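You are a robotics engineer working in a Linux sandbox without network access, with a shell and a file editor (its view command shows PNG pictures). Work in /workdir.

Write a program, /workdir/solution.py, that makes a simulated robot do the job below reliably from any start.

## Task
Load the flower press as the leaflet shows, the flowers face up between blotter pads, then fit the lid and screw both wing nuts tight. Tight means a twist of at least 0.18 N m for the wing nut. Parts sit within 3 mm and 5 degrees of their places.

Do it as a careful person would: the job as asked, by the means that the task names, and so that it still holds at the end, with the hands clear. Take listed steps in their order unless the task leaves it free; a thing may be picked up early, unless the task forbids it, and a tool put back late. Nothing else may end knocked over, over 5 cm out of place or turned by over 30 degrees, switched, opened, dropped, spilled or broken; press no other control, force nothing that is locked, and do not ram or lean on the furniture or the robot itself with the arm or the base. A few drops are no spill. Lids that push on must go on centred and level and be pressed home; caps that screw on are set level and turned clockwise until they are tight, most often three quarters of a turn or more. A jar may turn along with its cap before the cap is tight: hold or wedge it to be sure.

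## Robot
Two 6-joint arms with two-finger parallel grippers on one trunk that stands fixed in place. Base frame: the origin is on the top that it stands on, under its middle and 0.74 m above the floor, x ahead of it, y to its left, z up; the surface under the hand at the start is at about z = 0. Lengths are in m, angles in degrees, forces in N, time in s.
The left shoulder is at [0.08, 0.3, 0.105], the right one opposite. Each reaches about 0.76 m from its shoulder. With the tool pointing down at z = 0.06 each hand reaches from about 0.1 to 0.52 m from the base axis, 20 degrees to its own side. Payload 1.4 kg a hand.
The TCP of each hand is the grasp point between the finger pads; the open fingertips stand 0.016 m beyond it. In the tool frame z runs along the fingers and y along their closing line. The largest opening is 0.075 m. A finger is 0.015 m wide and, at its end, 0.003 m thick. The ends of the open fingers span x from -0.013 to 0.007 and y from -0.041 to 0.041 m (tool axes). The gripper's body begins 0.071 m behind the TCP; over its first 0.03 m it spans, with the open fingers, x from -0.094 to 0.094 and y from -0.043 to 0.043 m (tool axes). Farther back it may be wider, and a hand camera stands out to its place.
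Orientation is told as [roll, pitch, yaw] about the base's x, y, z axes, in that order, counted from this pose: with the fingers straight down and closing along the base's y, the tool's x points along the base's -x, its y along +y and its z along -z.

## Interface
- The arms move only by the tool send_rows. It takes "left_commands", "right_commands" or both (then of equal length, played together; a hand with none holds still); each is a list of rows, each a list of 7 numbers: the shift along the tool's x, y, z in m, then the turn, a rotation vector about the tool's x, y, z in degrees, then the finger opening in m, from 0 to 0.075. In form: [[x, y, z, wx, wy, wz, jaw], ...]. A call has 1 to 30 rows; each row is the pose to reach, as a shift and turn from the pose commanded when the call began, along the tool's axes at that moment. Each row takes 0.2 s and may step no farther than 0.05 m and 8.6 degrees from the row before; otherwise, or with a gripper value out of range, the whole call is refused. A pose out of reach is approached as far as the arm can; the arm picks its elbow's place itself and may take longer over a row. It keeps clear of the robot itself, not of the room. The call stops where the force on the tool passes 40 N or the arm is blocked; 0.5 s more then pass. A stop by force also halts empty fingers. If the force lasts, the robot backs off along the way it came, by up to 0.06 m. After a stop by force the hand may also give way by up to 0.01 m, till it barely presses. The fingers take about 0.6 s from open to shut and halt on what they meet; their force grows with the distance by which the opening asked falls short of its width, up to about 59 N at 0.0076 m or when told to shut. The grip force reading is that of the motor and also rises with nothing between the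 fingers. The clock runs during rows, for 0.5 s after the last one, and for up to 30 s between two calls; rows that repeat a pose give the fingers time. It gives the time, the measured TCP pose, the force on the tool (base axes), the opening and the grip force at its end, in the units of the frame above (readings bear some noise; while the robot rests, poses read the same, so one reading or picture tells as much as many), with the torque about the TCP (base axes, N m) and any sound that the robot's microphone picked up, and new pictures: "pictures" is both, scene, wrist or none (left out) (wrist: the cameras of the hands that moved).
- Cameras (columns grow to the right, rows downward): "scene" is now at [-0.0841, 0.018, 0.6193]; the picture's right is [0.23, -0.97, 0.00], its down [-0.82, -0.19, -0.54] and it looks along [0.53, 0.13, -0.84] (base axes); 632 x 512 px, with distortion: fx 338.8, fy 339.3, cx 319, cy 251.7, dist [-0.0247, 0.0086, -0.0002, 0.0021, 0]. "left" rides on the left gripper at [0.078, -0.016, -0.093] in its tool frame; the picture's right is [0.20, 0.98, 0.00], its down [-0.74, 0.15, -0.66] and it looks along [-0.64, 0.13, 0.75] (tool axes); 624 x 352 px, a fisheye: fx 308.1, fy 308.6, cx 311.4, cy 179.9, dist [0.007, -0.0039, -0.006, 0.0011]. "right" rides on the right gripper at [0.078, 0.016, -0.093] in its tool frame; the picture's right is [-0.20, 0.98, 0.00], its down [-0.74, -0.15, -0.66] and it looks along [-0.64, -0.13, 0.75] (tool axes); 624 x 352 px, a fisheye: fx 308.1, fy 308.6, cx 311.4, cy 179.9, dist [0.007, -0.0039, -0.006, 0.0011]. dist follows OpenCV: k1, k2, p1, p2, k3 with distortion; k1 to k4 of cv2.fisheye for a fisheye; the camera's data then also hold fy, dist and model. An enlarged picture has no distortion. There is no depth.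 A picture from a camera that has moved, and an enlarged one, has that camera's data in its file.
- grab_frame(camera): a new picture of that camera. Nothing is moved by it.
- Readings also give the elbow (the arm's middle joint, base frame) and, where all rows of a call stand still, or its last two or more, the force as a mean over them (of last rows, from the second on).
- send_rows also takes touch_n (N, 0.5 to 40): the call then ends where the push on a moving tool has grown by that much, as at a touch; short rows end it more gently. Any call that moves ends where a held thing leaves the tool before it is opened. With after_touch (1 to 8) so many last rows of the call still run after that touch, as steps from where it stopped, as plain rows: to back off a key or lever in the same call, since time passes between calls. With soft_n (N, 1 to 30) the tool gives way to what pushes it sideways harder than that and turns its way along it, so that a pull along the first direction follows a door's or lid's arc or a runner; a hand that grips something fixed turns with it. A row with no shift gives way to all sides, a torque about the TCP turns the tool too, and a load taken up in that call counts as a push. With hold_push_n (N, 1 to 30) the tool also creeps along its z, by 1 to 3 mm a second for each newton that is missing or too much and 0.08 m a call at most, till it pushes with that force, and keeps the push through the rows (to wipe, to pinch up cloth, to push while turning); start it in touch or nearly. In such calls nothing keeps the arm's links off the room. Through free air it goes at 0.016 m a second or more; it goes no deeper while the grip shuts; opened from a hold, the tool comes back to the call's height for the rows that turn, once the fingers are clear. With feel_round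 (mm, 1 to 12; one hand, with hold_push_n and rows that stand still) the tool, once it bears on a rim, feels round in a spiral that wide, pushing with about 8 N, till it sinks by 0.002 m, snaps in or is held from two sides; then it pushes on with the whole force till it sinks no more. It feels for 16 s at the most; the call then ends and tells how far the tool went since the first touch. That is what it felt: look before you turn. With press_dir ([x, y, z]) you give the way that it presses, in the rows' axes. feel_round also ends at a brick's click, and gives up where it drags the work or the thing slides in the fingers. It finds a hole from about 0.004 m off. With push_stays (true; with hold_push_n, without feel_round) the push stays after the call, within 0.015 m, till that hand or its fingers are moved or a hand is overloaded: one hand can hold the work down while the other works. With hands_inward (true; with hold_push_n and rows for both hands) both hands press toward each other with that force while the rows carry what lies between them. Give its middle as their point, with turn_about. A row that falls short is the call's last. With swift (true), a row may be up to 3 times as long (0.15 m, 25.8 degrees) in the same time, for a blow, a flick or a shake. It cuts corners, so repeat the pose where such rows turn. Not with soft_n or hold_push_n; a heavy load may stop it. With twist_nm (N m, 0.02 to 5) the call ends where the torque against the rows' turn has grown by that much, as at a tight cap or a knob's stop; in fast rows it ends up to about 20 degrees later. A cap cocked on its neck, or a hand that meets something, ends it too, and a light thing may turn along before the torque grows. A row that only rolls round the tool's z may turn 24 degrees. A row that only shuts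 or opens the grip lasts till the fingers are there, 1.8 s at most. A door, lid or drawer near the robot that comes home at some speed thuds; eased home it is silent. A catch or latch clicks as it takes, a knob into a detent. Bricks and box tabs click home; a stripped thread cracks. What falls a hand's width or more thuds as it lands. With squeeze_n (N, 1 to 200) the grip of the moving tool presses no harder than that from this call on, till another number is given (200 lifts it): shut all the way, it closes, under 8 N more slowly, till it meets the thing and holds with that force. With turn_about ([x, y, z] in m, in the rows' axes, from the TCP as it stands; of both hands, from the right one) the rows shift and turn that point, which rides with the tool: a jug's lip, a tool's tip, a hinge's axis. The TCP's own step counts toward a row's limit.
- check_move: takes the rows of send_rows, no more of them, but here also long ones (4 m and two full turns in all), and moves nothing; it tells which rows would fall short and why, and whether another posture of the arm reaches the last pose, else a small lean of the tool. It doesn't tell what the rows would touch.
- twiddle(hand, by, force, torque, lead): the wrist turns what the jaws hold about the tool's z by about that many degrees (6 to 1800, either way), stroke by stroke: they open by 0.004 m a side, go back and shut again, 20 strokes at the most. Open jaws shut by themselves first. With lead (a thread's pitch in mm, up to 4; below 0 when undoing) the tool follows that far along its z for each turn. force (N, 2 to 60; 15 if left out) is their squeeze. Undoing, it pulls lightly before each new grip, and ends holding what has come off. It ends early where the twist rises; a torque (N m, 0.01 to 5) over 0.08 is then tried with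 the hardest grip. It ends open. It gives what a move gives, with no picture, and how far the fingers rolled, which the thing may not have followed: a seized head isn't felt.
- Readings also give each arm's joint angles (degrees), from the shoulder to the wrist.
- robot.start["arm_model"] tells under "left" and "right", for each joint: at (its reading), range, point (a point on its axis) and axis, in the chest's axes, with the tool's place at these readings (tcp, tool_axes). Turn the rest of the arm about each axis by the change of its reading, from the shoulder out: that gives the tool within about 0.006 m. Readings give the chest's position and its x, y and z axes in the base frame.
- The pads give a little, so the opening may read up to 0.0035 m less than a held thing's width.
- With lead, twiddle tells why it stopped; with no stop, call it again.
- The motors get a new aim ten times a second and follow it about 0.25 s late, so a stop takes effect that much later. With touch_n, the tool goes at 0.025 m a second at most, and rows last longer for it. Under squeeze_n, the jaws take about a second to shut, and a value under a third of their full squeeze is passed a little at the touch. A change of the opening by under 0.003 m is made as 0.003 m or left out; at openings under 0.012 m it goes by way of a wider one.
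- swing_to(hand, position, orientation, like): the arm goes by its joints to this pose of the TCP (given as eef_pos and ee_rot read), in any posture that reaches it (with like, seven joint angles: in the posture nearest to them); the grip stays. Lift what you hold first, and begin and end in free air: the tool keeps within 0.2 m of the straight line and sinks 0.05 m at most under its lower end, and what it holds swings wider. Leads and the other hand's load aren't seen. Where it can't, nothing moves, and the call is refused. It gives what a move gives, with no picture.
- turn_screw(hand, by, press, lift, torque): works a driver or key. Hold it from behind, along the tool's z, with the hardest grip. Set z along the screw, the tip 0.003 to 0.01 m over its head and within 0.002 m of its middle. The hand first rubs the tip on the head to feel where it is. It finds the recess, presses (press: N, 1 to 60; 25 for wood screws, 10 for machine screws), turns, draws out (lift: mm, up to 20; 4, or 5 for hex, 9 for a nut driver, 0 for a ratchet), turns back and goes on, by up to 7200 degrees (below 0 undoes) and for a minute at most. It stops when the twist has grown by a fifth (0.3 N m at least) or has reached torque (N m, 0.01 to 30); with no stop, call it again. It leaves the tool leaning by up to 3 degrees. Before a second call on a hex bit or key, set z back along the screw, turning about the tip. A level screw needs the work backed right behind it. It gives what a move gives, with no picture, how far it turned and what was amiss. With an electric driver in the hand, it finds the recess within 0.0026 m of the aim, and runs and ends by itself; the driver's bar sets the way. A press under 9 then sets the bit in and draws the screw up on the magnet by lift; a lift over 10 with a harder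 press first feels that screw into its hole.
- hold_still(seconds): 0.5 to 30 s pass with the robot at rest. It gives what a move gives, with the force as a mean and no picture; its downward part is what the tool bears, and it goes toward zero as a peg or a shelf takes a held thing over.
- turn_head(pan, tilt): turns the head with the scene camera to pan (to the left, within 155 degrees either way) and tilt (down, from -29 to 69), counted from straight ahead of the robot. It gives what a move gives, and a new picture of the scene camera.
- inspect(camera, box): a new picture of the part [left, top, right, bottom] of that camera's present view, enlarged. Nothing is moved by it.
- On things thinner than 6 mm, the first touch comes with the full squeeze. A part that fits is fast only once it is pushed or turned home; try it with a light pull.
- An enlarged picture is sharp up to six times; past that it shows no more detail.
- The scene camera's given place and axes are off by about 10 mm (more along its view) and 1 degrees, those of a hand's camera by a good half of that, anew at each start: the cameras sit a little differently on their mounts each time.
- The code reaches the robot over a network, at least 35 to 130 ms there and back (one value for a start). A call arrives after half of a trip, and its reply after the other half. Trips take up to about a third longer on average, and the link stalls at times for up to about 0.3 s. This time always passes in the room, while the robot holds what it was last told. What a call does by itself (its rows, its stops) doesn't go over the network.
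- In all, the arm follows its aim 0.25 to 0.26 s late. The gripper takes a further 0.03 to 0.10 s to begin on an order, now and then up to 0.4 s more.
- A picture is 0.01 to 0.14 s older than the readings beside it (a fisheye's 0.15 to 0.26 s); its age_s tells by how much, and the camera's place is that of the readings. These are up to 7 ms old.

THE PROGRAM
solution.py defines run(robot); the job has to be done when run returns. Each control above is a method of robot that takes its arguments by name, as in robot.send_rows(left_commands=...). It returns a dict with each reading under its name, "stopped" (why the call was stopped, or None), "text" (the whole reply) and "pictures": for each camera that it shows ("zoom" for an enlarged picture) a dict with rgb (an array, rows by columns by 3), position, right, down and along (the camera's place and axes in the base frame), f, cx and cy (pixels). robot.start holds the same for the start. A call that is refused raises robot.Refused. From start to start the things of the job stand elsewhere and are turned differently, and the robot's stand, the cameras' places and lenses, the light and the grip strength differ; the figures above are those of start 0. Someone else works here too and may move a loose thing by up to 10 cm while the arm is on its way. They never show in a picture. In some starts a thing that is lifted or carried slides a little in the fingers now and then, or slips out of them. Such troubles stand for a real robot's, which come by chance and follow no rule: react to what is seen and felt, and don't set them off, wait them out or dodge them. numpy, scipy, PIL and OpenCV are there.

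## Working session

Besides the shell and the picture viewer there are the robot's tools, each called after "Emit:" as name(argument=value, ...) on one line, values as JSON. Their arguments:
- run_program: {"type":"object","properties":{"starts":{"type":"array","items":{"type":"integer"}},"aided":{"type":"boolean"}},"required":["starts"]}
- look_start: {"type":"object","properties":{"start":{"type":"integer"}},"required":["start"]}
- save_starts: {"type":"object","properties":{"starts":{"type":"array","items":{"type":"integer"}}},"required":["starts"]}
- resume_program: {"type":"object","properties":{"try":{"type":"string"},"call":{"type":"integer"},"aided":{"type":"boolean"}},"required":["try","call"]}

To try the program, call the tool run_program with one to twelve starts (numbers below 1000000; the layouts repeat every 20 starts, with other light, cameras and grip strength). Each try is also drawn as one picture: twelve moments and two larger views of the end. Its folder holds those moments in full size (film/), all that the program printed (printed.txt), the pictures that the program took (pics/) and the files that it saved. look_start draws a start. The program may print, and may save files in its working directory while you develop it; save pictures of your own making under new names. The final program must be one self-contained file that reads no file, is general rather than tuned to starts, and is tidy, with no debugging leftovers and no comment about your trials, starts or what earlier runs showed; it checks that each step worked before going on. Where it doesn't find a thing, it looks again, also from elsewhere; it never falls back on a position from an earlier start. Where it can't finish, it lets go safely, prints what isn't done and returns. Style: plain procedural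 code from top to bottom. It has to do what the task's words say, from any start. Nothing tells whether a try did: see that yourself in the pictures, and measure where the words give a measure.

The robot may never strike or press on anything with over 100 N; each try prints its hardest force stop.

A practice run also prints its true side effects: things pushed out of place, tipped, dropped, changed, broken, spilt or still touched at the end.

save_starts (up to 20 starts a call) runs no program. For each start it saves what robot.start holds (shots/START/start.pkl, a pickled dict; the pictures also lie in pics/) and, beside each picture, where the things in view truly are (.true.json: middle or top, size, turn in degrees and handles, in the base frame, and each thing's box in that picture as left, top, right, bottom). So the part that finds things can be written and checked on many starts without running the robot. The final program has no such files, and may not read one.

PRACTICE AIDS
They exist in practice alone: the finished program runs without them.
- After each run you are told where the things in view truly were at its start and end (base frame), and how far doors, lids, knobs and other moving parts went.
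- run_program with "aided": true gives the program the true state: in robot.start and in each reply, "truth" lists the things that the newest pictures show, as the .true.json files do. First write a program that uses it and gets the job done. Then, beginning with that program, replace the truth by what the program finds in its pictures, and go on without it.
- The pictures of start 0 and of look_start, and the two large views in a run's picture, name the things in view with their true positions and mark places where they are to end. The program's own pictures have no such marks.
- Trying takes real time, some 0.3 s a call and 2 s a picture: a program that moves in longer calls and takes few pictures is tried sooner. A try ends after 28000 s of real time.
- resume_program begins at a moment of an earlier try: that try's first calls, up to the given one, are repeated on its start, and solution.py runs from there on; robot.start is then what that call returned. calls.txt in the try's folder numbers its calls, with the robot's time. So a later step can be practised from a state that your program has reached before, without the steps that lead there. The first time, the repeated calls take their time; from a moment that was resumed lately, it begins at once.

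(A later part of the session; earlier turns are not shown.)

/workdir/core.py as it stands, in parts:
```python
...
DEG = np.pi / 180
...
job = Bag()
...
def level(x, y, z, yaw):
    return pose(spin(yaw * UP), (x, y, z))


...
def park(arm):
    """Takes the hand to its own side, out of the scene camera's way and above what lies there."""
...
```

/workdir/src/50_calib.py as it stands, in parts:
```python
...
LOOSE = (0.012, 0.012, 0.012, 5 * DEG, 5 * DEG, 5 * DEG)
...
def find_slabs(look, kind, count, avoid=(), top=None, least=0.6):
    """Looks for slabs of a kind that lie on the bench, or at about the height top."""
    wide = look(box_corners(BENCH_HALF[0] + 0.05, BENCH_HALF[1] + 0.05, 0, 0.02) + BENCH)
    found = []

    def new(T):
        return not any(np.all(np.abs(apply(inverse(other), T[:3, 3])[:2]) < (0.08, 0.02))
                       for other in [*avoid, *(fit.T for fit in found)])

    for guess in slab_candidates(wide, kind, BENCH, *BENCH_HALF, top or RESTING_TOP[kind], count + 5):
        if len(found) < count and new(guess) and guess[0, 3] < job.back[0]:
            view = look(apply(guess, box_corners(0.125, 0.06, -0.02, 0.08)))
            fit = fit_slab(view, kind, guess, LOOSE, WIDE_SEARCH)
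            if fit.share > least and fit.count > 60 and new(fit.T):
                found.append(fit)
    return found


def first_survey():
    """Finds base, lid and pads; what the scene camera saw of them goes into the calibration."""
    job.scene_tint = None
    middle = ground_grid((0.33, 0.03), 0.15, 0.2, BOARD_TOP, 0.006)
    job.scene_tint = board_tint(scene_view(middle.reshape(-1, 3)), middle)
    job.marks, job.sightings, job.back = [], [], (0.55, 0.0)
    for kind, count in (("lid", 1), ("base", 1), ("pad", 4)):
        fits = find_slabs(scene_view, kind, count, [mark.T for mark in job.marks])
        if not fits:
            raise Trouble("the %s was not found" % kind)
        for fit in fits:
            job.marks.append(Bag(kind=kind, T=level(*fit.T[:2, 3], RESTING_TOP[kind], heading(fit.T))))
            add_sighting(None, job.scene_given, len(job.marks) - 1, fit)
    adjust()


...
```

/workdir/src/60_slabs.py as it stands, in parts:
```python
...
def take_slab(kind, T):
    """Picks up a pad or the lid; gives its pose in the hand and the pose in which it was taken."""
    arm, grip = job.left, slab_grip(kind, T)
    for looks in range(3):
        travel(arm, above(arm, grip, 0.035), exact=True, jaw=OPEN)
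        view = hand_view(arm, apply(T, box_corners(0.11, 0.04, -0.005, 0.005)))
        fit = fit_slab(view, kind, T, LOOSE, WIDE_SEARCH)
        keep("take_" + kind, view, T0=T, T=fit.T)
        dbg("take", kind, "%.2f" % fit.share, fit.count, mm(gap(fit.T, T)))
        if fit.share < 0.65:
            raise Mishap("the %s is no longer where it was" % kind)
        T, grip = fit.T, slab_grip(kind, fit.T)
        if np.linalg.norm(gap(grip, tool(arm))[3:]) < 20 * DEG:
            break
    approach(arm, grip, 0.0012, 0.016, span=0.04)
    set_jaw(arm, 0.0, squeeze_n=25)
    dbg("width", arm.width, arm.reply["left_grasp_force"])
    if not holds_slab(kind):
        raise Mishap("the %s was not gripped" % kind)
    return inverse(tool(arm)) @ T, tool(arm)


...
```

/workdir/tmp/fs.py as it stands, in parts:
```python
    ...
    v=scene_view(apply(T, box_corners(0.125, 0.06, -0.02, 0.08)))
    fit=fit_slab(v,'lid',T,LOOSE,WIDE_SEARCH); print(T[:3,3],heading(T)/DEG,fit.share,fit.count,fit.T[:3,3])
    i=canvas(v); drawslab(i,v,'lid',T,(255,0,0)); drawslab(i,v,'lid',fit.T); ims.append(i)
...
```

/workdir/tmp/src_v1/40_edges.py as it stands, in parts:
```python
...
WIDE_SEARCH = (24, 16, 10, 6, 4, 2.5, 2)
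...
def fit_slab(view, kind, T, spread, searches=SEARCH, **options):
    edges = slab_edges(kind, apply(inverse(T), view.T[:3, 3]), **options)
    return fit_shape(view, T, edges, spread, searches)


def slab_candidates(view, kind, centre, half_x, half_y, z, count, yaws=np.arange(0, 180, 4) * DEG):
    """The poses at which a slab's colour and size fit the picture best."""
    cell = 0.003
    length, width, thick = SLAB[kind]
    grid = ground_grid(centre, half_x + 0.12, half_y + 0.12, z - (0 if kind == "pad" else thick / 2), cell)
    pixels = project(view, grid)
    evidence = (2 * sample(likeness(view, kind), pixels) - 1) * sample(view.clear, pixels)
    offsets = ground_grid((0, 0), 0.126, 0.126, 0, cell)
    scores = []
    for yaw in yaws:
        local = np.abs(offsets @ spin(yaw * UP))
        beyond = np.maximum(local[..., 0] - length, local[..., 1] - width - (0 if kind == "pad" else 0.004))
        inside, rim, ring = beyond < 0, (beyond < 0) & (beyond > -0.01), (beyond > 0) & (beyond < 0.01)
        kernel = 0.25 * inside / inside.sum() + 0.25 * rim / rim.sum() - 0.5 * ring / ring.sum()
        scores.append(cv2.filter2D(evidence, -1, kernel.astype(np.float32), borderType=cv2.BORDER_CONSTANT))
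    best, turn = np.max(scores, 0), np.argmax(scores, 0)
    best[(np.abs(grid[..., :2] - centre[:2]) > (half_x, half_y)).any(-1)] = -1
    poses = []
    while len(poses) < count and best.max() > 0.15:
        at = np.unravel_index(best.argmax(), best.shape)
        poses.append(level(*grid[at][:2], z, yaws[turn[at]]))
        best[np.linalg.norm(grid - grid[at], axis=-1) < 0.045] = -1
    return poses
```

View /workdir/tmp/a.png

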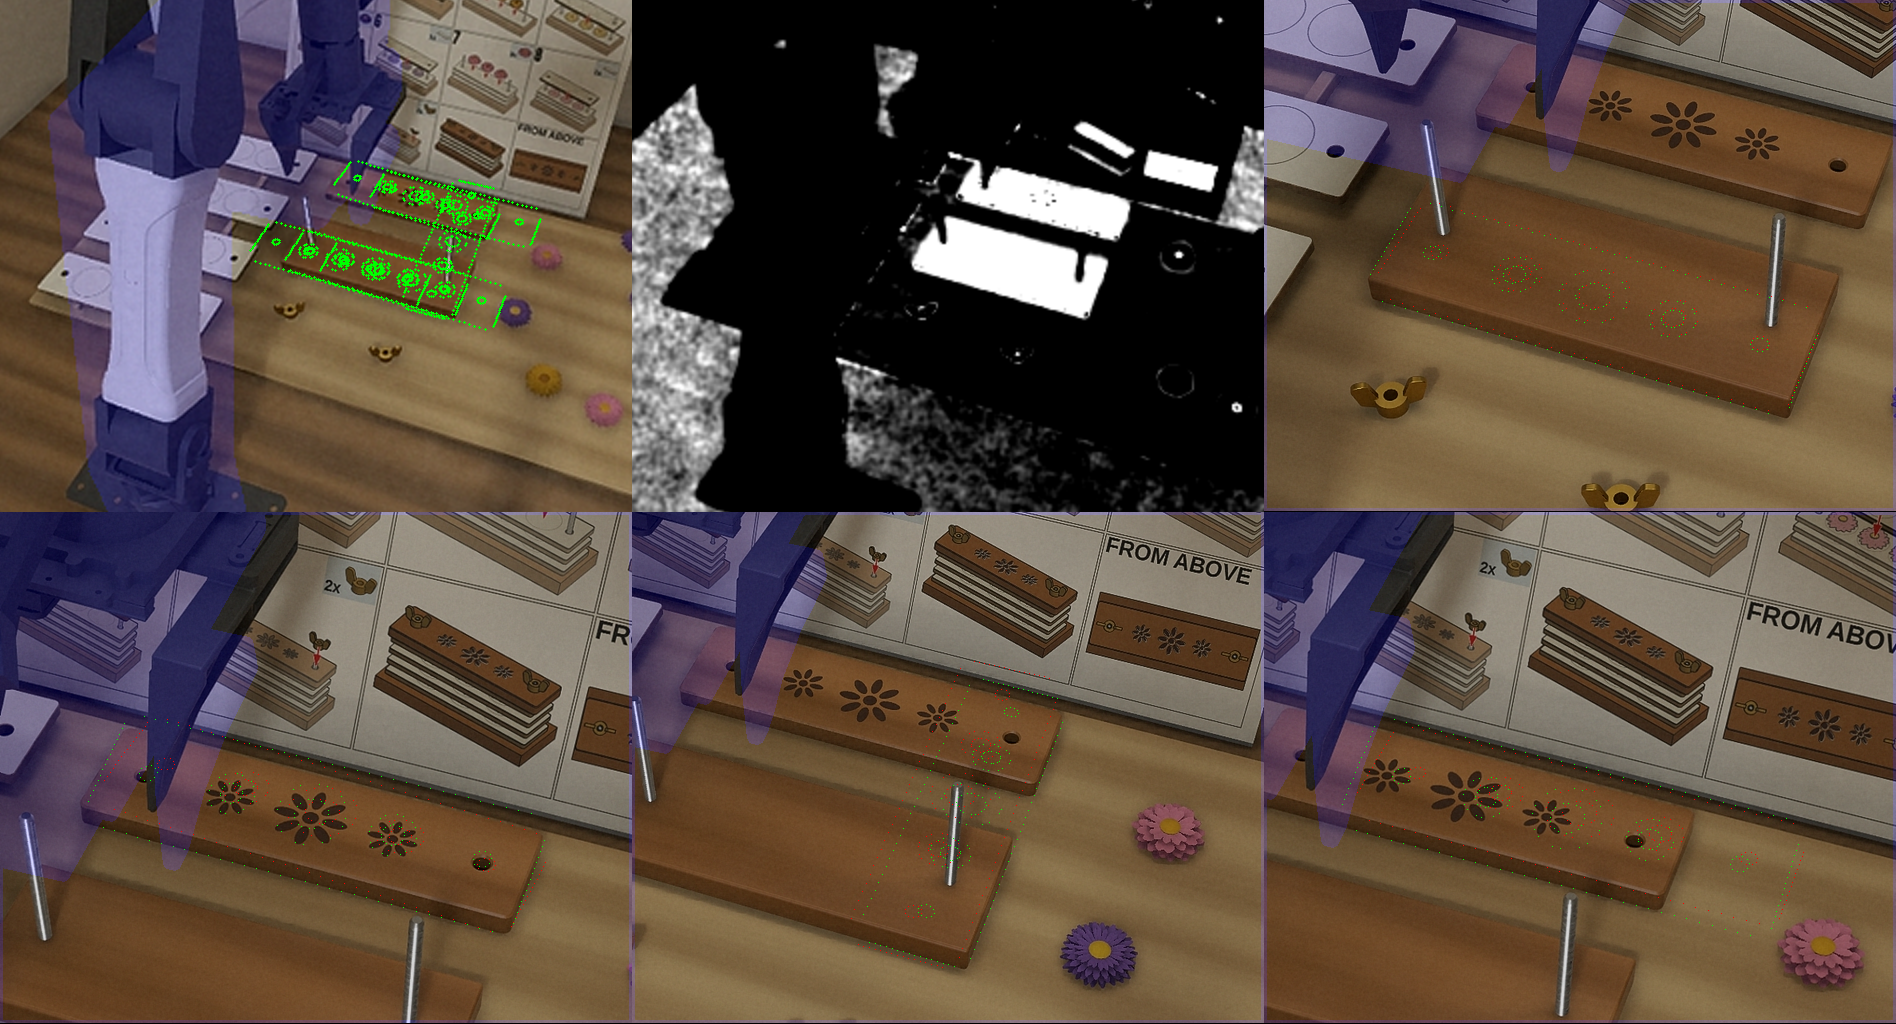

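```bash
cd /workdir && python3 - <<'EOF'
import re
p='src/40_edges.py'; s=open(p).read()
s=s.replace('''def slab_candidates(''','''def search_slab(view, kind, T, spread, **options):
    """Fits a slab whose pose is only roughly known, from several first guesses if need be."""
    fits = [fit_slab(view, kind, T, spread, WIDE_SEARCH, **options)]
    for along, across, turn in ((0, 5, 4), (0, -5, -4), (0, 5, -4), (0, -5, 4), (8, 0, 0), (-8, 0, 0), (0, 11, 0), (0, -11, 0)):
        if fits[-1].share > 0.8:
            break
        fits.append(fit_slab(view, kind, T @ level(along / 1000, across / 1000, 0, turn * DEG), spread, **options))
    return max(fits, key=lambda fit: fit.share)


def slab_candidates(''')
open(p,'w').write(s)
p='src/50_calib.py'; s=open(p).read()
s=s.replace("fit = fit_slab(view, kind, guess, LOOSE, WIDE_SEARCH)","fit = search_slab(view, kind, guess, LOOSE)")
s=s.replace('''        fits = find_slabs(scene_view, kind, count, [mark.T for mark in job.marks])
        if not fits:
''','''        fits = find_slabs(scene_view, kind, count, [mark.T for mark in job.marks])
        if not fits:
            for arm in job.arms:
                park(arm)
            fits = find_slabs(scene_view, kind, count, [mark.T for mark in job.marks], least=0.5)
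        if not fits:
''')
open(p,'w').write(s)
p='src/60_slabs.py'; s=open(p).read()
s=s.replace("fit = fit_slab(view, kind, T, LOOSE, WIDE_SEARCH)","fit = search_slab(view, kind, T, LOOSE)")
open(p,'w').write(s)
EOF
./build.sh; sed -i "s/fit=fit_slab(v,'lid',T,LOOSE,WIDE_SEARCH)/t0=time.time(); fit=search_slab(v,'lid',T,LOOSE); print(time.time()-t0)/" tmp/fs.py; python3 tmp/fs.py runs/029_start16
```

```text
[0.1857 0.3875]
0.2527604103088379
[0.392 0.238 0.02 ] 88.0 0.29906542056074764 64 [0.3806 0.2339 0.0335]
0.05799722671508789
[0.521 0.232 0.02 ] 84.0 0.9782608695652174 180 [0.5076 0.2333 0.0276]
0.23295903205871582
[0.461 0.166 0.02 ] 0.0 0.2850467289719626 61 [0.4628 0.1601 0.0136]
0.24594616889953613
[0.521 0.181 0.02 ] 88.0 0.3888888888888889 77 [0.5082 0.1876 0.0279]
0.2175900936126709
[0.392 0.283 0.02 ] 88.0 0.16822429906542055 36 [0.3908 0.2781 0.0212]
0.21375298500061035
[0.389 0.193 0.02 ] 88.0 0.14018691588785046 30 [0.3879 0.2072 0.0219]
[('press base', [0.377, 0.22, 0.052], -90.0), ('press lid', [0.489, 0.22, 0.014], -90.0)]
```

```bash
cd /workdir && for s in 5 18; do echo == $s; grep -n -A60 "CHECKPOINT lid" runs/029_start$s/dbg.txt | grep -v glide | cut -c1-170 | head -50; done; grep -h "on top lid" runs/029_start*/dbg.txt | cut -c1-150
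```

```text
== 5
306:[393 2074s] CHECKPOINT lid63
307-[395 2077s] press 1.00 58 [ 0.11 -0.55  0.34 -0.05  0.01 -0.1 ]
308-[395 2077s] lid 0.93 [-0.9   1.79  3.31  0.88  1.13  0.42] slope -2.53
309-[395 2077s] SCREW 1 90.1
310-[398 2082s] nut 0.98 1.00 [ 1.57  0.62  0.82  0.23 -0.47 26.68] [236.57 179.62   8.82] yaw 27
311-[398 2082s] nut 0.99 1.00 [ 0.48 -0.3   0.07  0.19 -0.29  0.26] [237.05 179.32   8.07] yaw 27
312-[400 2086s] nut 0.96 1.00 [ 1.01  1.55  0.43 -0.31  0.49 26.29] [237.06 179.87   8.43] yaw 26
313-[400 2086s] nut 0.96 1.00 [ 0.3   0.21  0.02 -0.08  0.01  0.02] [237.37 180.08   8.02] yaw 26
314-[400 2086s] grip left cost 0.2 lean 12
318-[404 2105s] width 0.0136
319-[406 2111s] nut 0.96 1.00 [-0.88 -0.03 -0.27  0.44  0.03  0.42] [333.71  35.31 117.4 ] yaw 36
320-[406 2111s] bolt 1.00 29 [-1.43 -0.05 -0.  ]
327-[414 2130s] sunk [-0.57  0.11 -4.57] aim [ 0. -0.  0.] [1.9, -1.4, 1.1]
328-[415 2131s]    seen 0.97 [-0.53  0.12 -4.59]
329-[416 2155s] turned True 170 z 91.4 0.0136 [-0.2, 0.4, -0.3] [0.08, 0.0, 0.01] [331.25  32.42  94.33]
330-[417 2157s]    miss [  1.13   0.79   0.71   1.4    0.34 179.75] turn 90
331-[420 2163s] nut 0.98 0.98 [  -3.02    0.36    0.15   -0.12   -0.1  -179.79] [328.94  32.9   91.09] yaw 47
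332-[420 2163s]    miss [1.59 0.46 0.69 0.21 0.02 0.13] turn 91
333-[421 2166s] width 0.0136
334-[422 2189s] turned True 181 z 90.9 0.0136 [0.5, -0.8, 0.1] [0.09, 0.03, 0.01] [331.05  31.34  95.35]
335-[423 2190s]    miss [  1.95   1.13   0.83   0.05   0.28 179.84] turn 90
336-[426 2197s] nut 0.97 1.00 [  -1.84    0.32    0.17   -0.1    -0.02 -179.9 ] [330.18  32.66  90.6 ] yaw 46
337-[426 2197s]    miss [2.76 1.07 1.46 0.01 0.04 0.1 ] turn 90
338-[428 2201s] nut 0.98 0.98 [-0.67 -0.38  0.19 -0.04  0.02 -0.11] [329.52  32.29  90.63] yaw 46
339-[428 2201s]    miss [1.33 0.71 0.17 0.01 0.09 0.07] turn 90
340-[429 2203s] width 0.0136
341-[432 2234s] turned True 180 z 90.4 0.0136 [-3.1, 2.5, -0.3] [0.01, 0.03, 0.03] [330.05  30.5   93.85]
342-[434 2237s] CHECKPOINT nut_434
343-[436 2241s] press 1.00 59 [-1.24 -1.02  0.29 -0.06  0.02 -0.9 ]
344-[436 2241s] lid 0.90 [ 0.06  1.35  1.73  0.42  0.48 -0.31] slope -1.19
345-[436 2241s] SCREW -1 90.1
346-[439 2245s] nut 0.98 1.00 [  1.27  -2.63  -0.42   0.61   0.22 109.52] [222.27  66.37   7.58] yaw 110
347-[439 2246s] nut 0.97 1.00 [-0.17  0.24 -0.03  0.1   0.19  0.05] [222.11  66.61   7.97] yaw 110
348-[441 2249s] nut 0.97 1.00 [  1.57  -0.54   0.06   1.4   -0.47 109.72] [222.68  67.07   8.06] yaw 110
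349-[441 2249s] nut 0.97 1.00 [ 0.07 -0.11  0.    0.03  0.11  0.08] [222.75  66.97   8.  ] yaw 110
350-[441 2249s] grip left cost 0.0 lean 12
354-[445 2255s] width 0.0136
355-[448 2268s] nut 0.97 1.00 [-0.37  0.42 -0.04  0.02  0.98  0.61] [332.05 199.32 108.83] yaw -110
356-[448 2268s] bolt 1.00 29 [-0.98  0.75  0.  ]
359-[452 2281s] sunk [ 0.12 -0.41 -2.86] aim [0. 0. 0.] [2.9, -1.7, 3.8]
360-[453 2282s]    seen 0.98 [ 0.06 -0.43 -2.89]
361-[454 2307s] turned True 180 z 93.1 0.0136 [-0.4, 0.4, -1.6] [0.04, -0.1, 0.03] [334.76 199.11  95.07]
362-[455 2308s]    miss [  0.86   0.16   1.62   0.7    0.32 179.62] turn 90
363-[458 2318s] nut 0.97 1.00 [-2.42 -0.56  0.14 -0.11 -0.08 -0.68] [332.78 198.2   92.75] yaw 70
364-[458 2318s]    miss [3.22 0.52 1.13 0.07 0.37 0.59] turn 90
365-[460 2320s] nut 0.97 1.00 [-0.07  0.34  0.14 -0.07  0.06  0.24] [332.71 198.54  92.75] yaw 70
366-[460 2320s]    miss [0.86 0.44 1.19 0.1  0.22 0.1 ] turn 90
== 18
374:[491 1332s] CHECKPOINT lid63
375-[493 1334s] press 1.00 58 [-0.06  0.25  0.28 -0.03 -0.    0.03]
376-[493 1334s] lid 0.81 [0.25 0.74 2.57 0.69 0.53 0.04] slope -2.00
377-[493 1334s] SCREW 1 90.3
378-[496 1339s] nut 0.98 1.00 [-0.76 -1.56  1.45  0.38  0.31 69.59] [268.24 167.44   9.45] yaw 70
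379-[496 1339s] nut 0.99 1.00 [ 0.99 -0.41  0.12  0.01  0.12  0.08] [269.23 167.02   8.12] yaw 70
380-[498 1343s] nut 0.96 1.00 [ 0.12 -1.37  0.43  0.27  0.03 70.2 ] [270.36 166.65   8.43] yaw 70
381-[498 1343s] nut 0.96 1.00 [-0.05 -0.34  0.03  0.    0.12  0.01] [270.31 166.31   8.03] yaw 70
382-[498 1344s] grip left cost 0.1 lean 12
385-[501 1348s] width 0.0137
386-[504 1358s] nut 0.95 1.00 [ 0.11  0.78 -0.15  1.21  0.55  0.8 ] [379.5   37.5  121.14] yaw -159
387-[504 1358s] bolt 1.00 29 [-1.96 -0.31  0.  ]
398-[518 1395s] sunk [-0.23  0.23 -4.34] aim [ 0. -0.  0.] [2.2, -0.6, 1.7]
399-[519 1397s]    seen 0.97 [-0.    0.46 -4.44]
400-[520 1421s] turned True 150 z 91.6 0.0137 [-1.6, 0.1, -1.8] [-0.03, -0.08, 0.03] [377.14  35.63  93.71]
401-[521 1423s]    miss [  0.6    0.41   1.44   0.4    0.48 179.5 ] turn 91
402-[524 1429s] nut 0.97 1.00 [-3.96 -0.4   0.07 -0.14 -0.29 -0.82] [373.45  34.27  91.22] yaw 50
403-[524 1429s]    miss [3.45 0.53 0.92 0.1  0.04 0.82] turn 90
404-[526 1432s] nut 0.97 0.98 [ 0.56  0.93  0.04 -0.13 -0.    0.96] [374.02  35.2   91.19] yaw 51
405-[526 1432s]    miss [0.27 0.57 0.26 0.02 0.12 0.94] turn 91
406-[527 1434s] width 0.0136
407-[528 1458s] turned True 180 z 91.1 0.0136 [1.9, -1.5, -0.3] [0.01, -0.07, 0.05] [377.12  35.41  95.12]
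408-[529 1460s]    miss [  0.49   0.24   0.46   0.32   0.44 178.97] turn 91
409-[532 1466s] nut 0.96 1.00 [ -3.37   0.55   0.11  -0.2    0.19 179.17] [373.4   35.57  90.75] yaw 50
410-[532 1466s]    miss [3.82 1.27 0.48 0.11 0.08 0.79] turn 90
411-[534 1469s] nut 0.97 1.00 [-0.2  -0.03  0.09 -0.07 -0.03  0.28] [373.2   35.53  90.73] yaw 51
412-[534 1469s]    miss [0.01 0.31 0.74 0.09 0.04 0.27] turn 90
413-[535 1472s] width 0.0136
414-[538 1502s] turned True 180 z 90.6 0.0136 [-6.6, 5.1, 0.2] [0.0, -0.07, 0.05] [374.55  34.49  95.17]
415-[540 1507s] CHECKPOINT nut_540
416-[542 1510s] press 1.00 60 [-2.02  0.52  0.27 -0.05  0.01 -1.35]
417-[542 1510s] lid 0.89 [0.24 0.52 2.21 0.6  0.43 0.02] slope -1.70
418-[542 1510s] SCREW -1 90.3
419-[545 1515s] nut 0.98 1.00 [  1.13  -2.37  -0.03   0.2    0.39 115.45] [270.13  68.63   7.97] yaw 115
420-[545 1515s] nut 0.98 1.00 [-0.    0.04  0.   -0.11  0.15 -0.  ] [270.12  68.67   8.  ] yaw 115
421-[547 1519s] nut 0.97 1.00 [  0.81  -1.12   0.01   0.81   0.   115.78] [269.93  68.56   8.01] yaw 116
422-[547 1519s] nut 0.97 1.00 [ 0.04 -0.04 -0.   -0.06  0.15  0.07] [269.97  68.52   8.  ] yaw 116
423-[547 1519s] grip left cost 0.0 lean 12
426-[550 1523s] width 0.0137
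427-[553 1533s] nut 0.93 1.00 [-0.33  0.95 -0.06  0.88  0.51  0.31] [378.9 204.4 114.9] yaw -107
428-[553 1533s] bolt 1.00 29 [-1.89 -0.27  0.  ]
[447 5294s] on top lid 0.86 166 [-0.5   0.29  1.13  0.22  0.15  0.03]
[412 4870s] on top lid 0.85 165 [-0.91  0.18  1.14 -0.08  0.24  0.24]
[383 1104s] on top lid 0.27 51 [-1.    1.83  3.65 -0.16  0.4  -0.1 ]
[416 1171s] on top lid 0.96 187 [-0.7   1.03  1.51  0.19  0.51  0.13]
[444 4177s] on top lid 0.95 185 [-0.1   0.24  1.    0.06  0.22  0.14]
[491 1332s] on top lid 0.73 141 [-0.42  1.97  3.75  0.99  1.05  0.4 ]
[406 1071s] on top lid 0.84 162 [-1.92  2.23  1.65  0.3   0.54  0.16]
[477 1506s] on top lid 0.93 181 [-0.35  1.56  0.91 -0.18  0.11  0.62]
[393 2074s] on top lid 0.85 163 [-1.21  2.5   3.58  0.67  1.04  0.38]
[457 1133s] on top lid 0.92 178 [0.25 0.16 1.26 0.23 0.75 0.03]
[429 3332s] on top lid 0.93 181 [-1.86  0.72  0.71  0.17  0.13  0.14]
[459 3775s] on top lid 0.92 178 [-0.31  1.69  2.66  0.08  0.66  0.19]
```

```bash
cd /workdir && for d in runs/029_start*; do echo $(basename $d) $(grep "on top" $d/dbg.txt | sed -E 's/.*on top (pad|lid) ([0-9.]+) [0-9]+ \[ *(-?[0-9.]+) +(-?[0-9.]+) +(-?[0-9.]+).*/\1:\5/') ; done; cat tmp/ns.sh; for s in 1 12; do echo == $s; sed -n '/CHECKPOINT lid/,$p' runs/029_start$s/dbg.txt | grep -E "SCREW|TRUE|slope|MISHAP|AGAIN" | sed -E 's/ (ye|pu|pi)-?[0-9]+,-?[0-9]+//g; s/\[-?[0-9]+,-?[0-9]+ z([0-9]+)\]/z\1/g; s/ [0-9]+s\]/]/' | cut -c1-130; done
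```

```text
029_start0 pad:1.03 pad:1. pad:0.62 pad:0.32 lid:1.13
029_start1 pad:1.18 pad:1.03 pad:0.65 pad:0.35 lid:1.14
029_start12 pad:0.92 pad:0.86 pad:0.56 pad:0.11 lid:3.65 lid:1.51
029_start16
029_start17 pad:1.26 pad:0.8 pad:0.74 pad:0.73 lid:1.
029_start18 pad:1.1 pad:1.12 pad:0.65 pad:0.51 lid:3.75
029_start2 pad:1.38 pad:1.06 pad:0.8 pad:0.84 lid:1.65
029_start4 pad:1.65 pad:1.44 pad:0.99 pad:0.28 lid:0.91
029_start5 pad:0.53 pad:0.51 pad:0.32 pad:0.12 lid:3.58
029_start6 pad:0.97 pad:0.69 pad:0.48 pad:0.08 lid:1.26
029_start7 pad:1.11 pad:0.67 pad:0.79 pad:0.23 lid:0.71
029_start9 pad:2.34 pad:2.14 pad:1.61 pad:1.23 lid:2.66
#!/bin/bash
# nut-phase summary
sed -n '/CHECKPOINT lid/,$p' runs/$1/dbg.txt | grep -E "ROUND|AGAIN|TRUE after|MISHAP|turned False|!! call|sunk|end " | grep -v "torque grew" | sed 's/\[[-0-9]*,[-0-9]* z[0-9]*\] \?//g; s/ base \[[^]]*\]//; s/TRUE after/>/' | cut -c1-${2:-170}
== 1
[414] lid 0.85 [-0.66  0.13  0.73  0.12  0.3   0.3 ] slope -0.35
[414] SCREW 1 87.6
[521] lid 0.85 [-1.01 -0.1   1.12  0.22  0.2   0.05] slope -0.62
[521] SCREW -1 87.6
[629] TRUE after -1 z 87.2 False  base [0.322, 0.121] -90.0 z27 z42 z57 z72 z81 NUT1 z96 316
[631] lid 0.81 [-0.48 -0.09  1.37  0.32  0.19 -0.21] slope -0.93
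[631] SCREW 1 87.1
[647] TRUE after 1 z 86.9 False  base [0.322, 0.121] -90.0 z27 z42 z57 z72 z81 NUT1 z96 132
[649] lid 0.82 [-0.59 -0.2   1.12  0.2   0.13 -0.25] slope -0.59
[649] SCREW -1 86.9
[663] TRUE after -1 z 86.7 False  base [0.321, 0.121] -90.0 z27 z42 z57 z72 z81 NUT1 z96 132
[665] lid 0.81 [-0.55 -0.28  1.25  0.19  0.05 -0.31] slope -0.56
[665] SCREW 1 86.6
[673] MISHAP the nut was not gripped
[691] TRUE after 1 z 86.4 False  base [0.321, 0.121] -90.0 z27 z42 z57 z72 z81 NUT1 z95 313
[693] lid 0.83 [-0.24  0.18  1.17  0.19  0.05  0.04] slope -0.54
[693] SCREW -1 86.4
[705] TRUE after -1 z 86.2 False  base [0.321, 0.121] -90.0 z27 z42 z57 z72 z80 NUT1 z95 313
[707] lid 0.92 [ 0.33  0.24  1.15  0.04  0.15 -0.45] slope -0.11
[707] SCREW 1 86.1
[721] TRUE after 1 z 85.9 False  base [0.321, 0.121] -90.0 z27 z42 z56 z71 z80 NUT1 z95 134
[723] lid 0.97 [0.7  0.08 0.86 0.27 0.25 0.04] slope -0.78
[723] SCREW -1 85.9
[735] TRUE after -1 z 85.7 False  base [0.32, 0.121] -90.0 z27 z42 z56 z71 z80 NUT1 z95 134
[737] lid 0.96 [ 0.8   0.25  0.77  0.08  0.26 -0.18] slope -0.23
[737] SCREW 1 85.6
[743] MISHAP the nut was not gripped
[759] MISHAP the nut was not gripped
[787] TRUE after 1 z 85.7 True  base [0.32, 0.12] -90.0 z27 z42 z56 z71 z80 NUT1 z95 97
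[789] lid 0.97 [ 0.72  0.14  0.96  0.16  0.19 -0.06] slope -0.45
[789] SCREW -1 85.4
[818] TRUE after -1 z 85.6 True  base [0.32, 0.121] -90.0 z27 z42 z56 z71 z80 NUT1 z95 97
[818] AGAIN 1
[820] SCREW 1 83.7
[826] MISHAP the nut was not gripped
[846] TRUE after 1 z 85.6 True  base [0.32, 0.121] -90.0 z27 z42 z56 z71 z80 NUT1 z95 97
[846] AGAIN -1
[848] SCREW -1 83.6
[866] TRUE after -1 z 85.5 True  base [0.321, 0.122] -90.0 z27 z42 z56 z71 z80 NUT1 z95 97
[870] TRUE end  base [0.321, 0.122] -90.0 z27 z42 z56 z71 z80 NUT1 z95 97
[872] TRUE wait  base [0.321, 0.122] -90.0 z27 z42 z56 z71 z80 NUT1 z95 97
[874] TRUE wait  base [0.321, 0.122] -90.0 z27 z42 z56 z71 z80 NUT1 z95 97
== 12
[418] lid 0.99 [-0.55  0.66  1.21  0.29  0.29  0.18] slope -0.86
[418] SCREW 1 88.0
[523] lid 0.99 [-0.93  0.77  1.94  0.29  0.49 -0.36] slope -0.86
[523] SCREW -1 88.0
[599] TRUE after -1 z 87.9 False  base [0.326, 0.12] -90.0 z27 z42 z57 z72 z81 NUT1 z96 132
[601] lid 0.98 [-1.01  0.65  1.76  0.24  0.25 -0.16] slope -0.69
[601] SCREW 1 87.3
[615] TRUE after 1 z 87.1 False  base [0.326, 0.12] -90.0 z27 z42 z57 z72 z81 NUT1 z95 313
[617] lid 0.98 [-0.37  0.97  2.12  0.65  0.55  0.53] slope -1.91
[617] SCREW -1 87.6
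[629] TRUE after -1 z 87.4 False  base [0.326, 0.12] -90.0 z27 z42 z57 z72 z81 NUT1 z95 313
[631] lid 0.96 [-0.34  0.98  1.94  0.69  0.51  0.51] slope -2.02
[631] SCREW -1 87.1
[643] TRUE after -1 z 86.9 False  base [0.326, 0.121] -90.0 z27 z42 z57 z72 z81 NUT1 z95 313
[645] lid 0.97 [-0.19  0.88  1.98  0.66  0.47  0.45] slope -1.93
[645] SCREW -1 86.6
[657] TRUE after -1 z 86.4 False  base [0.325, 0.121] -90.0 z27 z42 z57 z72 z81 NUT1 z95 313
[659] lid 0.98 [ 0.18  0.87  2.    0.57  0.45 -0.08] slope -1.68
[659] SCREW -1 86.1
[673] TRUE after -1 z 85.9 False  base [0.325, 0.121] -90.0 z27 z42 z57 z72 z81 NUT1 z95 313
[675] lid 0.98 [ 0.08  0.82  1.81  0.45  0.49 -0.12] slope -1.32
[675] SCREW -1 85.6
[687] TRUE after -1 z 85.4 False  base [0.325, 0.121] -90.0 z27 z42 z57 z72 z81 NUT1 z96 313
[689] lid 0.98 [-0.03  0.81  1.8   0.19  0.43  0.1 ] slope -0.59
[689] SCREW 1 86.8
[703] TRUE after 1 z 86.6 False  base [0.325, 0.121] -90.0 z27 z42 z57 z72 z80 NUT1 z95 133
[705] lid 0.98 [-0.03  0.72  1.65  0.38  0.52 -0.15] slope -1.14
[705] SCREW -1 85.1
[730] TRUE after -1 z 85.2 True  base [0.325, 0.121] -90.0 z27 z42 z57 z72 z80 NUT1 z95 132
[732] lid 0.98 [-0.13  0.79  1.59  0.33  0.45 -0.2 ] slope -0.97
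[732] SCREW 1 86.3
[765] MISHAP the nut was not gripped
[785] TRUE after 1 z 86.4 True  base [0.325, 0.122] -90.0 z27 z42 z57 z72 z80 NUT1 z95 97
[785] AGAIN -1
[787] SCREW -1 83.2
[829] TRUE after -1 z 85.1 True  base [0.325, 0.123] -90.0 z27 z42 z57 z72 z80 NUT1 z95 97
[829] AGAIN 1
[831] SCREW 1 84.4
[847] TRUE after 1 z 86.3 True  base [0.325, 0.123] -90.0 z27 z42 z57 z72 z80 NUT1 z95 97
[851] TRUE end  base [0.325, 0.123] -90.0 z27 z42 z57 z72 z80 NUT1 z95 97
[853] TRUE wait  base [0.325, 0.123] -90.0 z27 z42 z57 z72 z80 NUT1 z95 97
[855] TRUE wait  base [0.325, 0.123] -90.0 z27 z42 z57 z72 z80 NUT1 z95 97
```

```bash
cd /workdir && for s in 1 2 9 4; do echo == $s; sed -n '/CHECKPOINT lid/,$p' runs/029_start$s/dbg.txt | grep -E "TRUE" | sed -E 's/base \[[^]]*\] -?[0-9.]+//; s/ z[0-9]+\]/]/g; s/ [0-9]+s\]/]/; s/NUT.*//; s/TRUE //; s/after //' | awk 'NR==1 || /True|end|wait/ {if(prev&&!p)print prev; p=1; print; next} {prev=$0;p=0}' | cut -c1-190; done
```

```text
== 1
[629] -1 z 87.2 False   [-1,-2] ye-50,-1 ye0,-1 ye47,-2 [-1,-1] pu-49,-1 pu-1,-1 pu48,-1 [1,0] pi-47,1 pi0,-1 pi48,0 [-1,-1] [1,0] 
[735] -1 z 85.7 False   [0,-1] ye-49,0 ye0,0 ye47,0 [-1,0] pu-49,0 pu-1,0 pu48,0 [1,2] pi-47,2 pi0,1 pi47,2 [-1,1] [1,2] 
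[787] 1 z 85.7 True   [-1,-1] ye-50,0 ye-2,1 ye45,0 [-1,0] pu-49,1 pu-1,0 pu47,0 [1,2] pi-47,2 pi0,1 pi46,4 [-1,1] [0,2] 
[818] -1 z 85.6 True   [0,-1] ye-49,0 ye-2,1 ye45,-1 [-1,0] pu-49,0 pu-1,0 pu48,0 [2,2] pi-47,2 pi0,1 pi46,5 [-1,1] [1,1] 
[846] 1 z 85.6 True   [-1,-1] ye-50,0 ye-4,1 ye44,0 [-1,0] pu-49,0 pu-2,0 pu47,0 [1,2] pi-48,2 pi-1,1 pi45,6 [-1,1] [0,2] 
[866] -1 z 85.5 True   [0,-2] ye-49,-1 ye-3,0 ye45,-1 [-1,-1] pu-49,0 pu-1,-1 pu48,-1 [2,1] pi-47,1 pi0,0 pi45,5 [-1,0] [1,1] 
[870] end   [0,-2] ye-49,-1 ye-3,0 ye45,-1 [-1,-1] pu-49,0 pu-1,-1 pu48,-1 [2,1] pi-47,1 pi0,0 pi45,5 [-1,0] [1,1] 
[872] wait   [0,-2] ye-49,-1 ye-3,0 ye45,-1 [-1,-1] pu-49,0 pu-1,-1 pu48,-1 [2,1] pi-47,1 pi0,0 pi45,5 [-1,0] [1,1] 
[874] wait   [0,-2] ye-49,-1 ye-3,0 ye45,-1 [-1,-1] pu-49,0 pu-1,-1 pu48,-1 [2,1] pi-47,1 pi0,0 pi45,5 [-1,0] [1,1] 
== 2
[577] -1 z 88.1 False   [-2,-2] ye-50,-1 ye-1,-2 ye46,-2 [1,0] pu-47,1 pu-1,-1 pu47,-1 [-1,0] pi-49,0 pi-1,1 pi47,0 [-1,1] [-1,-1] 
[711] 1 z 86.1 False   [-1,-1] ye-49,-1 ye0,-2 ye47,-3 [1,0] pu-46,1 pu-1,-2 pu47,-3 [1,0] pi-47,0 pi0,0 pi46,-4 [1,0] [0,-2] 
[737] -1 z 85.5 True   [-1,-2] ye-49,-1 ye0,-2 ye46,-3 [1,0] pu-46,0 pu-1,-2 pu47,-3 [1,0] pi-47,0 pi0,0 pi46,-4 [0,-1] [0,-2] 
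[751] 1 z 85.6 False   [-1,-1] ye-49,0 ye0,-1 ye47,-1 [2,1] pu-45,0 pu0,-1 pu48,-1 [2,1] pi-46,0 pi1,1 pi46,-2 [1,0] [1,-1] 
[769] 1 z 85.5 True   [-1,-1] ye-49,0 ye0,-1 ye47,-1 [2,1] pu-45,1 pu0,-1 pu48,-1 [2,1] pi-46,0 pi1,1 pi46,-2 [1,0] [1,-1] 
[798] -1 z 85.4 True   [-1,-2] ye-49,0 ye0,-2 ye46,-2 [1,0] pu-46,0 pu-1,-2 pu47,-2 [1,0] pi-47,0 pi0,0 pi46,-3 [0,0] [0,-2] 
[818] 1 z 85.4 True   [-1,-1] ye-49,0 ye0,-2 ye46,-2 [1,0] pu-46,0 pu-1,-2 pu47,-2 [1,0] pi-47,0 pi0,0 pi46,-3 [0,0] [0,-1] 
[822] end   [-1,-1] ye-49,0 ye0,-2 ye46,-2 [1,0] pu-46,0 pu-1,-2 pu47,-2 [1,0] pi-47,0 pi0,0 pi46,-3 [0,0] [0,-1] 
[824] wait   [-1,-1] ye-49,0 ye0,-2 ye46,-2 [1,0] pu-46,0 pu-1,-2 pu47,-2 [1,0] pi-47,0 pi0,0 pi46,-3 [0,0] [0,-1] 
[826] wait   [-1,-1] ye-49,0 ye0,-2 ye46,-2 [1,0] pu-46,0 pu-1,-2 pu47,-2 [1,0] pi-47,0 pi0,0 pi46,-3 [0,0] [0,-1] 
== 9
[582] -1 z 88.8 False   [1,-1] ye-48,-1 ye0,-2 ye49,-2 [0,0] pu-49,0 pu-2,0 pu48,-1 [-1,-1] pi-49,0 pi-2,0 pi47,0 [-1,0] [0,1] 
[772] 1 z 85.4 False   [1,-1] ye-48,0 ye-1,-2 ye49,-2 [-1,0] pu-49,0 pu-2,0 pu47,-1 [-1,0] pi-50,1 pi-3,0 pi47,0 [-1,0] [-1,1] 
[801] -1 z 85.6 True   [1,-1] ye-48,0 ye-1,-2 ye48,-2 [-1,0] pu-49,0 pu-3,0 pu47,-1 [-1,0] pi-50,1 pi-4,0 pi46,0 [-2,0] [-1,1] 
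[829] 1 z 85.2 True   [1,-1] ye-48,0 ye-1,-2 ye48,-2 [-1,0] pu-49,1 pu-3,1 pu47,-1 [-1,0] pi-50,1 pi-4,1 pi46,0 [-2,1] [-1,2] 
[856] -1 z 85.5 True   [1,0] ye-48,0 ye-1,-2 ye49,-1 [-1,0] pu-49,0 pu-2,1 pu47,0 [-1,0] pi-50,1 pi-3,1 pi47,1 [-1,1] [-1,2] 
[885] 1 z 85.1 True   [1,-1] ye-48,-1 ye-1,-2 ye48,-2 [-1,0] pu-49,0 pu-3,0 pu47,0 [-1,0] pi-50,0 pi-4,0 pi47,1 [-1,0] [-1,1] 
[889] end   [1,-1] ye-48,-1 ye-1,-2 ye48,-2 [-1,0] pu-49,0 pu-3,0 pu47,0 [-1,0] pi-50,0 pi-4,0 pi47,1 [-1,0] [-1,1] 
[891] wait   [1,-1] ye-48,-1 ye-1,-2 ye48,-2 [-1,0] pu-49,0 pu-3,0 pu47,0 [-1,0] pi-50,0 pi-4,0 pi47,1 [-1,0] [-1,1] 
[893] wait   [1,-1] ye-48,-1 ye-1,-2 ye48,-2 [-1,0] pu-49,0 pu-3,0 pu47,0 [-1,0] pi-50,0 pi-4,0 pi47,1 [-1,0] [-1,1] 
== 4
[631] -1 z 87.3 False   [0,0] ye-49,1 ye1,0 ye49,0 [1,0] pu-48,-1 pu1,-1 pu47,1 [-1,1] pi-48,0 pi-1,0 pi47,-1 [1,0] [1,1] 
[777] 1 z 84.8 False   [0,0] ye-49,1 ye1,0 ye49,0 [1,0] pu-48,-1 pu1,-1 pu47,1 [-1,0] pi-49,-1 pi-1,0 pi47,-1 [1,0] [1,0] 
[815] -1 z 84.6 True   [0,0] ye-49,0 ye0,-1 ye48,-1 [1,-1] pu-48,-2 pu1,-2 pu47,0 [-1,0] pi-49,-1 pi-1,-1 pi46,-1 [1,-1] [0,0] 
[872] 1 z 84.6 True   [0,0] ye-49,0 ye0,0 ye48,0 [1,-1] pu-48,-2 pu0,-1 pu47,1 [-1,0] pi-49,-2 pi-2,-1 pi46,0 [1,-1] [0,0] 
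[901] -1 z 84.5 True   [0,0] ye-49,0 ye0,0 ye48,0 [1,0] pu-48,-2 pu1,-1 pu47,1 [-1,0] pi-49,-1 pi-1,0 pi47,0 [1,0] [0,0] 
[930] 1 z 84.5 True   [0,0] ye-49,0 ye1,0 ye48,0 [1,0] pu-47,-2 pu1,-1 pu48,1 [-1,0] pi-48,-1 pi-1,0 pi47,0 [1,0] [1,0] 
[934] end   [0,0] ye-49,0 ye1,0 ye48,0 [1,0] pu-47,-2 pu1,-1 pu48,1 [-1,0] pi-48,-1 pi-1,0 pi47,0 [1,0] [1,0] 
[936] wait   [0,0] ye-49,0 ye1,0 ye48,0 [1,0] pu-47,-2 pu1,-1 pu48,1 [-1,0] pi-48,-1 pi-1,0 pi47,0 [1,0] [1,0] 
[938] wait   [0,0] ye-49,0 ye1,0 ye48,0 [1,0] pu-47,-2 pu1,-1 pu48,1 [-1,0] pi-48,-1 pi-1,0 pi47,0 [1,0] [1,0] 
```

```bash
cd /workdir && grep -h -B3 "MISHAP the nut was not gripped" runs/029_start{1,12,5,18,2,4,9}/dbg.txt | grep -E "miss|width" | sed -E 's/ [0-9]+s\]/]/' | paste - - | cut -c1-120 | head -24
```

```text
[672]    miss [0.43 0.03 1.28 0.12 0.04 0.26] turn 89	[673] width 0.0022
[742]    miss [0.47 0.09 0.79 0.01 0.25 1.59] turn 92	[743] width 0.0022
[758]    miss [1.42 0.69 0.48 0.06 0.06 0.73] turn 93	[759] width 0.0022
[825]    miss [1.74 0.03 0.84 0.01 0.19 0.64] turn 52	[826] width 0.0019
[764]    miss [0.23 0.1  1.16 0.3  0.04 0.65] turn 54	[765] width 0.0023
[599]    miss [0.34 0.9  0.55 0.09 0.01 0.19] turn 92	[600] width 0.002
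[709]    miss [1.14 0.4  0.96 0.09 0.09 0.77] turn 91	[710] width 0.002
[733]    miss [1.26 0.82 1.03 0.01 0.16 0.73] turn 92	[734] width 0.0
[743]    miss [0.14 0.15 0.1  0.22 0.01 0.54] turn 88	[744] width 0.002
[755]    miss [0.45 0.95 0.34 0.05 0.13 0.17] turn 88	[756] width 0.002
[765]    miss [0.85 0.9  0.1  0.17 0.18 0.37] turn 87	[766] width 0.002
[784]    miss [0.21 0.82 0.23 0.04 0.04 0.08] turn 87	[785] width 0.002
[794]    miss [0.39 0.59 0.2  0.03 0.06 0.39] turn 88	[795] width 0.002
[804]    miss [0.3  1.01 0.85 0.02 0.17 0.34] turn 86	[805] width 0.002
[814]    miss [1.1  1.44 1.17 0.02 0.17 0.14] turn 86	[815] width 0.0018
[858]    miss [0.52 1.02 0.41 0.04 0.04 0.1 ] turn 92	[859] width 0.0
[868]    miss [0.08 0.06 0.02 0.13 0.16 0.69] turn 92	[869] width 0.002
[878]    miss [0.76 1.88 0.1  0.12 0.03 0.31] turn 92	[879] width 0.0
[888]    miss [0.13 1.22 0.42 0.18 0.08 0.69] turn 93	[889] width 0.002
[898]    miss [1.09 0.34 0.08 0.04 0.13 0.52] turn 93	[899] width 0.0
[908]    miss [0.91 1.73 1.05 0.01 0.17 0.55] turn 94	[909] width 0.002
[918]    miss [0.14 0.7  0.9  0.22 0.09 0.78] turn 94	[919] width 0.0
[928]    miss [0.75 1.47 0.71 0.06 0.12 0.47] turn 89	[929] width 0.0018
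[938]    miss [0.39 0.04 0.13 0.13 0.08 0.51] turn 89	[939] width 0.002
```

```bash
cd /workdir && sed -n '/CHECKPOINT lid/,$p' runs/029_start2/dbg.txt | grep -E "TRUE|turned|MISHAP" | sed -n '/TRUE/,$p' | sed -E 's/base \[[^]]*\] -?[0-9.]+//; s/ z[0-9]+\]/]/g; s/ [0-9]+s\]/]/; s/NUT.*//; s/TRUE //; s/after //; s/ye-[0-9]+,-?[0-9]+ //; s/pu-[0-9][0-9],-?[0-9]+ //' | cut -c1-150 | head -40; cat runs/029_start2/printed.txt | tail -5 | cut -c1-300
```

```text
[577] -1 z 88.1 False   [-2,-2] ye-1,-2 ye46,-2 [1,0] pu-1,-1 pu47,-1 [-1,0] pi-49,0 pi-1,1 pi47,0 [-1,1] [-1,-1] 
[588] turned True 179 z 88.1 0.0137 [-3.0, -0.3, 0.3] [0.13, -0.03, 0.01] [327.04 254.62  90.57]
[591] -1 z 87.6 False   [-1,-1] ye-1,-1 ye46,-1 [1,1] pu-1,0 pu47,0 [-1,1] pi-49,0 pi-1,2 pi47,0 [-1,1] [-1,0] 
[604] turned True 181 z 87.6 0.0137 [-3.6, -0.3, 0.1] [0.07, -0.16, -0.02] [327.7  255.32  90.86]
[607] -1 z 87.1 False   [-1,-2] ye-1,-2 ye46,-2 [1,0] pu-1,-1 pu47,-1 [0,0] pi-49,0 pi-1,1 pi47,0 [0,1] [-1,-1] 
[618] turned True 178 z 87.1 0.0137 [-3.4, 0.4, 0.8] [0.1, 0.0, 0.03] [326.93 253.56  90.89]
[621] -1 z 86.6 False   [-1,-1] ye-1,-1 ye46,-1 [1,1] pu-1,0 pu47,0 [0,1] pi-49,0 pi-1,2 pi47,1 [0,2] [-1,0] 
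[632] turned True 180 z 86.6 0.0137 [-2.4, 0.2, -0.1] [0.06, -0.1, -0.01] [326.9  254.14  91.6 ]
[635] -1 z 86.1 False   [-1,-1] ye-1,-1 ye47,-1 [1,1] pu0,-1 pu47,0 [0,1] pi-48,-1 pi0,1 pi47,1 [0,1] [-1,0] 
[648] turned True 179 z 88.1 0.0137 [-3.8, 2.2, 0.0] [0.03, -0.1, 0.02] [316.05  88.49  90.7 ]
[651] 1 z 87.6 False   [-1,-2] ye-1,-2 ye46,-2 [1,0] pu-1,-1 pu47,-2 [1,0] pi-47,0 pi0,1 pi46,-1 [1,-1] [0,-2] 
[662] turned True 179 z 87.6 0.0137 [-3.5, 2.3, -0.6] [0.03, -0.02, 0.02] [315.16  88.69  91.58]
[665] 1 z 87.1 False   [-1,-1] ye0,-1 ye47,-2 [2,0] pu0,-1 pu48,-1 [2,1] pi-46,0 pi1,1 pi47,-2 [2,0] [1,-1] 
[678] turned True 181 z 87.1 0.0137 [-1.9, 1.4, 0.1] [0.07, -0.08, -0.02] [315.54  89.35  91.62]
[681] 1 z 86.6 False   [-1,-1] ye0,-1 ye47,-2 [1,0] pu-1,-1 pu47,-2 [1,0] pi-47,0 pi0,1 pi46,-3 [1,0] [0,-1] 
[692] turned True 179 z 86.1 0.0137 [-3.9, 0.1, 0.6] [0.06, 0.0, 0.04] [326.98 254.77  91.13]
[695] -1 z 85.6 False   [-1,-1] ye0,-1 ye47,-2 [1,0] pu0,-1 pu47,-2 [1,1] pi-47,0 pi0,1 pi46,-3 [1,0] [0,-1] 
[708] turned True 180 z 86.6 0.0137 [-2.9, 1.3, 0.9] [0.14, 0.04, 0.02] [316.24  90.04  90.77]
[711] 1 z 86.1 False   [-1,-1] ye0,-2 ye47,-3 [1,0] pu-1,-2 pu47,-3 [1,0] pi-47,0 pi0,0 pi46,-4 [1,0] [0,-2] 
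[721] turned False 180 z 85.6 0.0137 [-1.3, -0.7, 1.3] [0.06, -0.15, -0.12] [326.66 255.59  90.21]
[737] -1 z 85.5 True   [-1,-2] ye0,-2 ye46,-3 [1,0] pu-1,-2 pu47,-3 [1,0] pi-47,0 pi0,0 pi46,-4 [0,-1] [0,-2] 
[748] turned True 179 z 86.1 0.0137 [-3.4, 2.9, 0.6] [0.11, 0.02, 0.06] [313.2   88.38  91.16]
[751] 1 z 85.6 False   [-1,-1] ye0,-1 ye47,-1 [2,1] pu0,-1 pu48,-1 [2,1] pi-46,0 pi1,1 pi46,-2 [1,0] [1,-1] 
[761] turned False 181 z 85.6 0.0129 [-0.5, 0.6, 1.7] [-0.1, -0.02, -0.08] [311.7   88.23  90.74]
[769] 1 z 85.5 True   [-1,-1] ye0,-1 ye47,-1 [2,1] pu0,-1 pu48,-1 [2,1] pi-46,0 pi1,1 pi46,-2 [1,0] [1,-1] 
[779] turned False 143 z 85.5 0.0137 [-0.9, 1.1, 2.8] [-0.08, -0.14, -0.09] [327.92 255.69  90.41]
[798] -1 z 85.4 True   [-1,-2] ye0,-2 ye46,-2 [1,0] pu-1,-2 pu47,-2 [1,0] pi-47,0 pi0,0 pi46,-3 [0,0] [0,-2] 
[810] turned False 179 z 85.5 0.0129 [0.4, 1.1, 2.2] [-0.08, -0.07, -0.05] [311.28  87.79  90.76]
[818] 1 z 85.4 True   [-1,-1] ye0,-2 ye46,-2 [1,0] pu-1,-2 pu47,-2 [1,0] pi-47,0 pi0,0 pi46,-3 [0,0] [0,-1] 
[822] end   [-1,-1] ye0,-2 ye46,-2 [1,0] pu-1,-2 pu47,-2 [1,0] pi-47,0 pi0,0 pi46,-3 [0,0] [0,-1] 
[824] wait   [-1,-1] ye0,-2 ye46,-2 [1,0] pu-1,-2 pu47,-2 [1,0] pi-47,0 pi0,0 pi46,-3 [0,0] [0,-1] 
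[826] wait   [-1,-1] ye0,-2 ye46,-2 [1,0] pu-1,-2 pu47,-2 [1,0] pi-47,0 pi0,0 pi46,-3 [0,0] [0,-1] 
The press is loaded and both wing nuts are tight.
```

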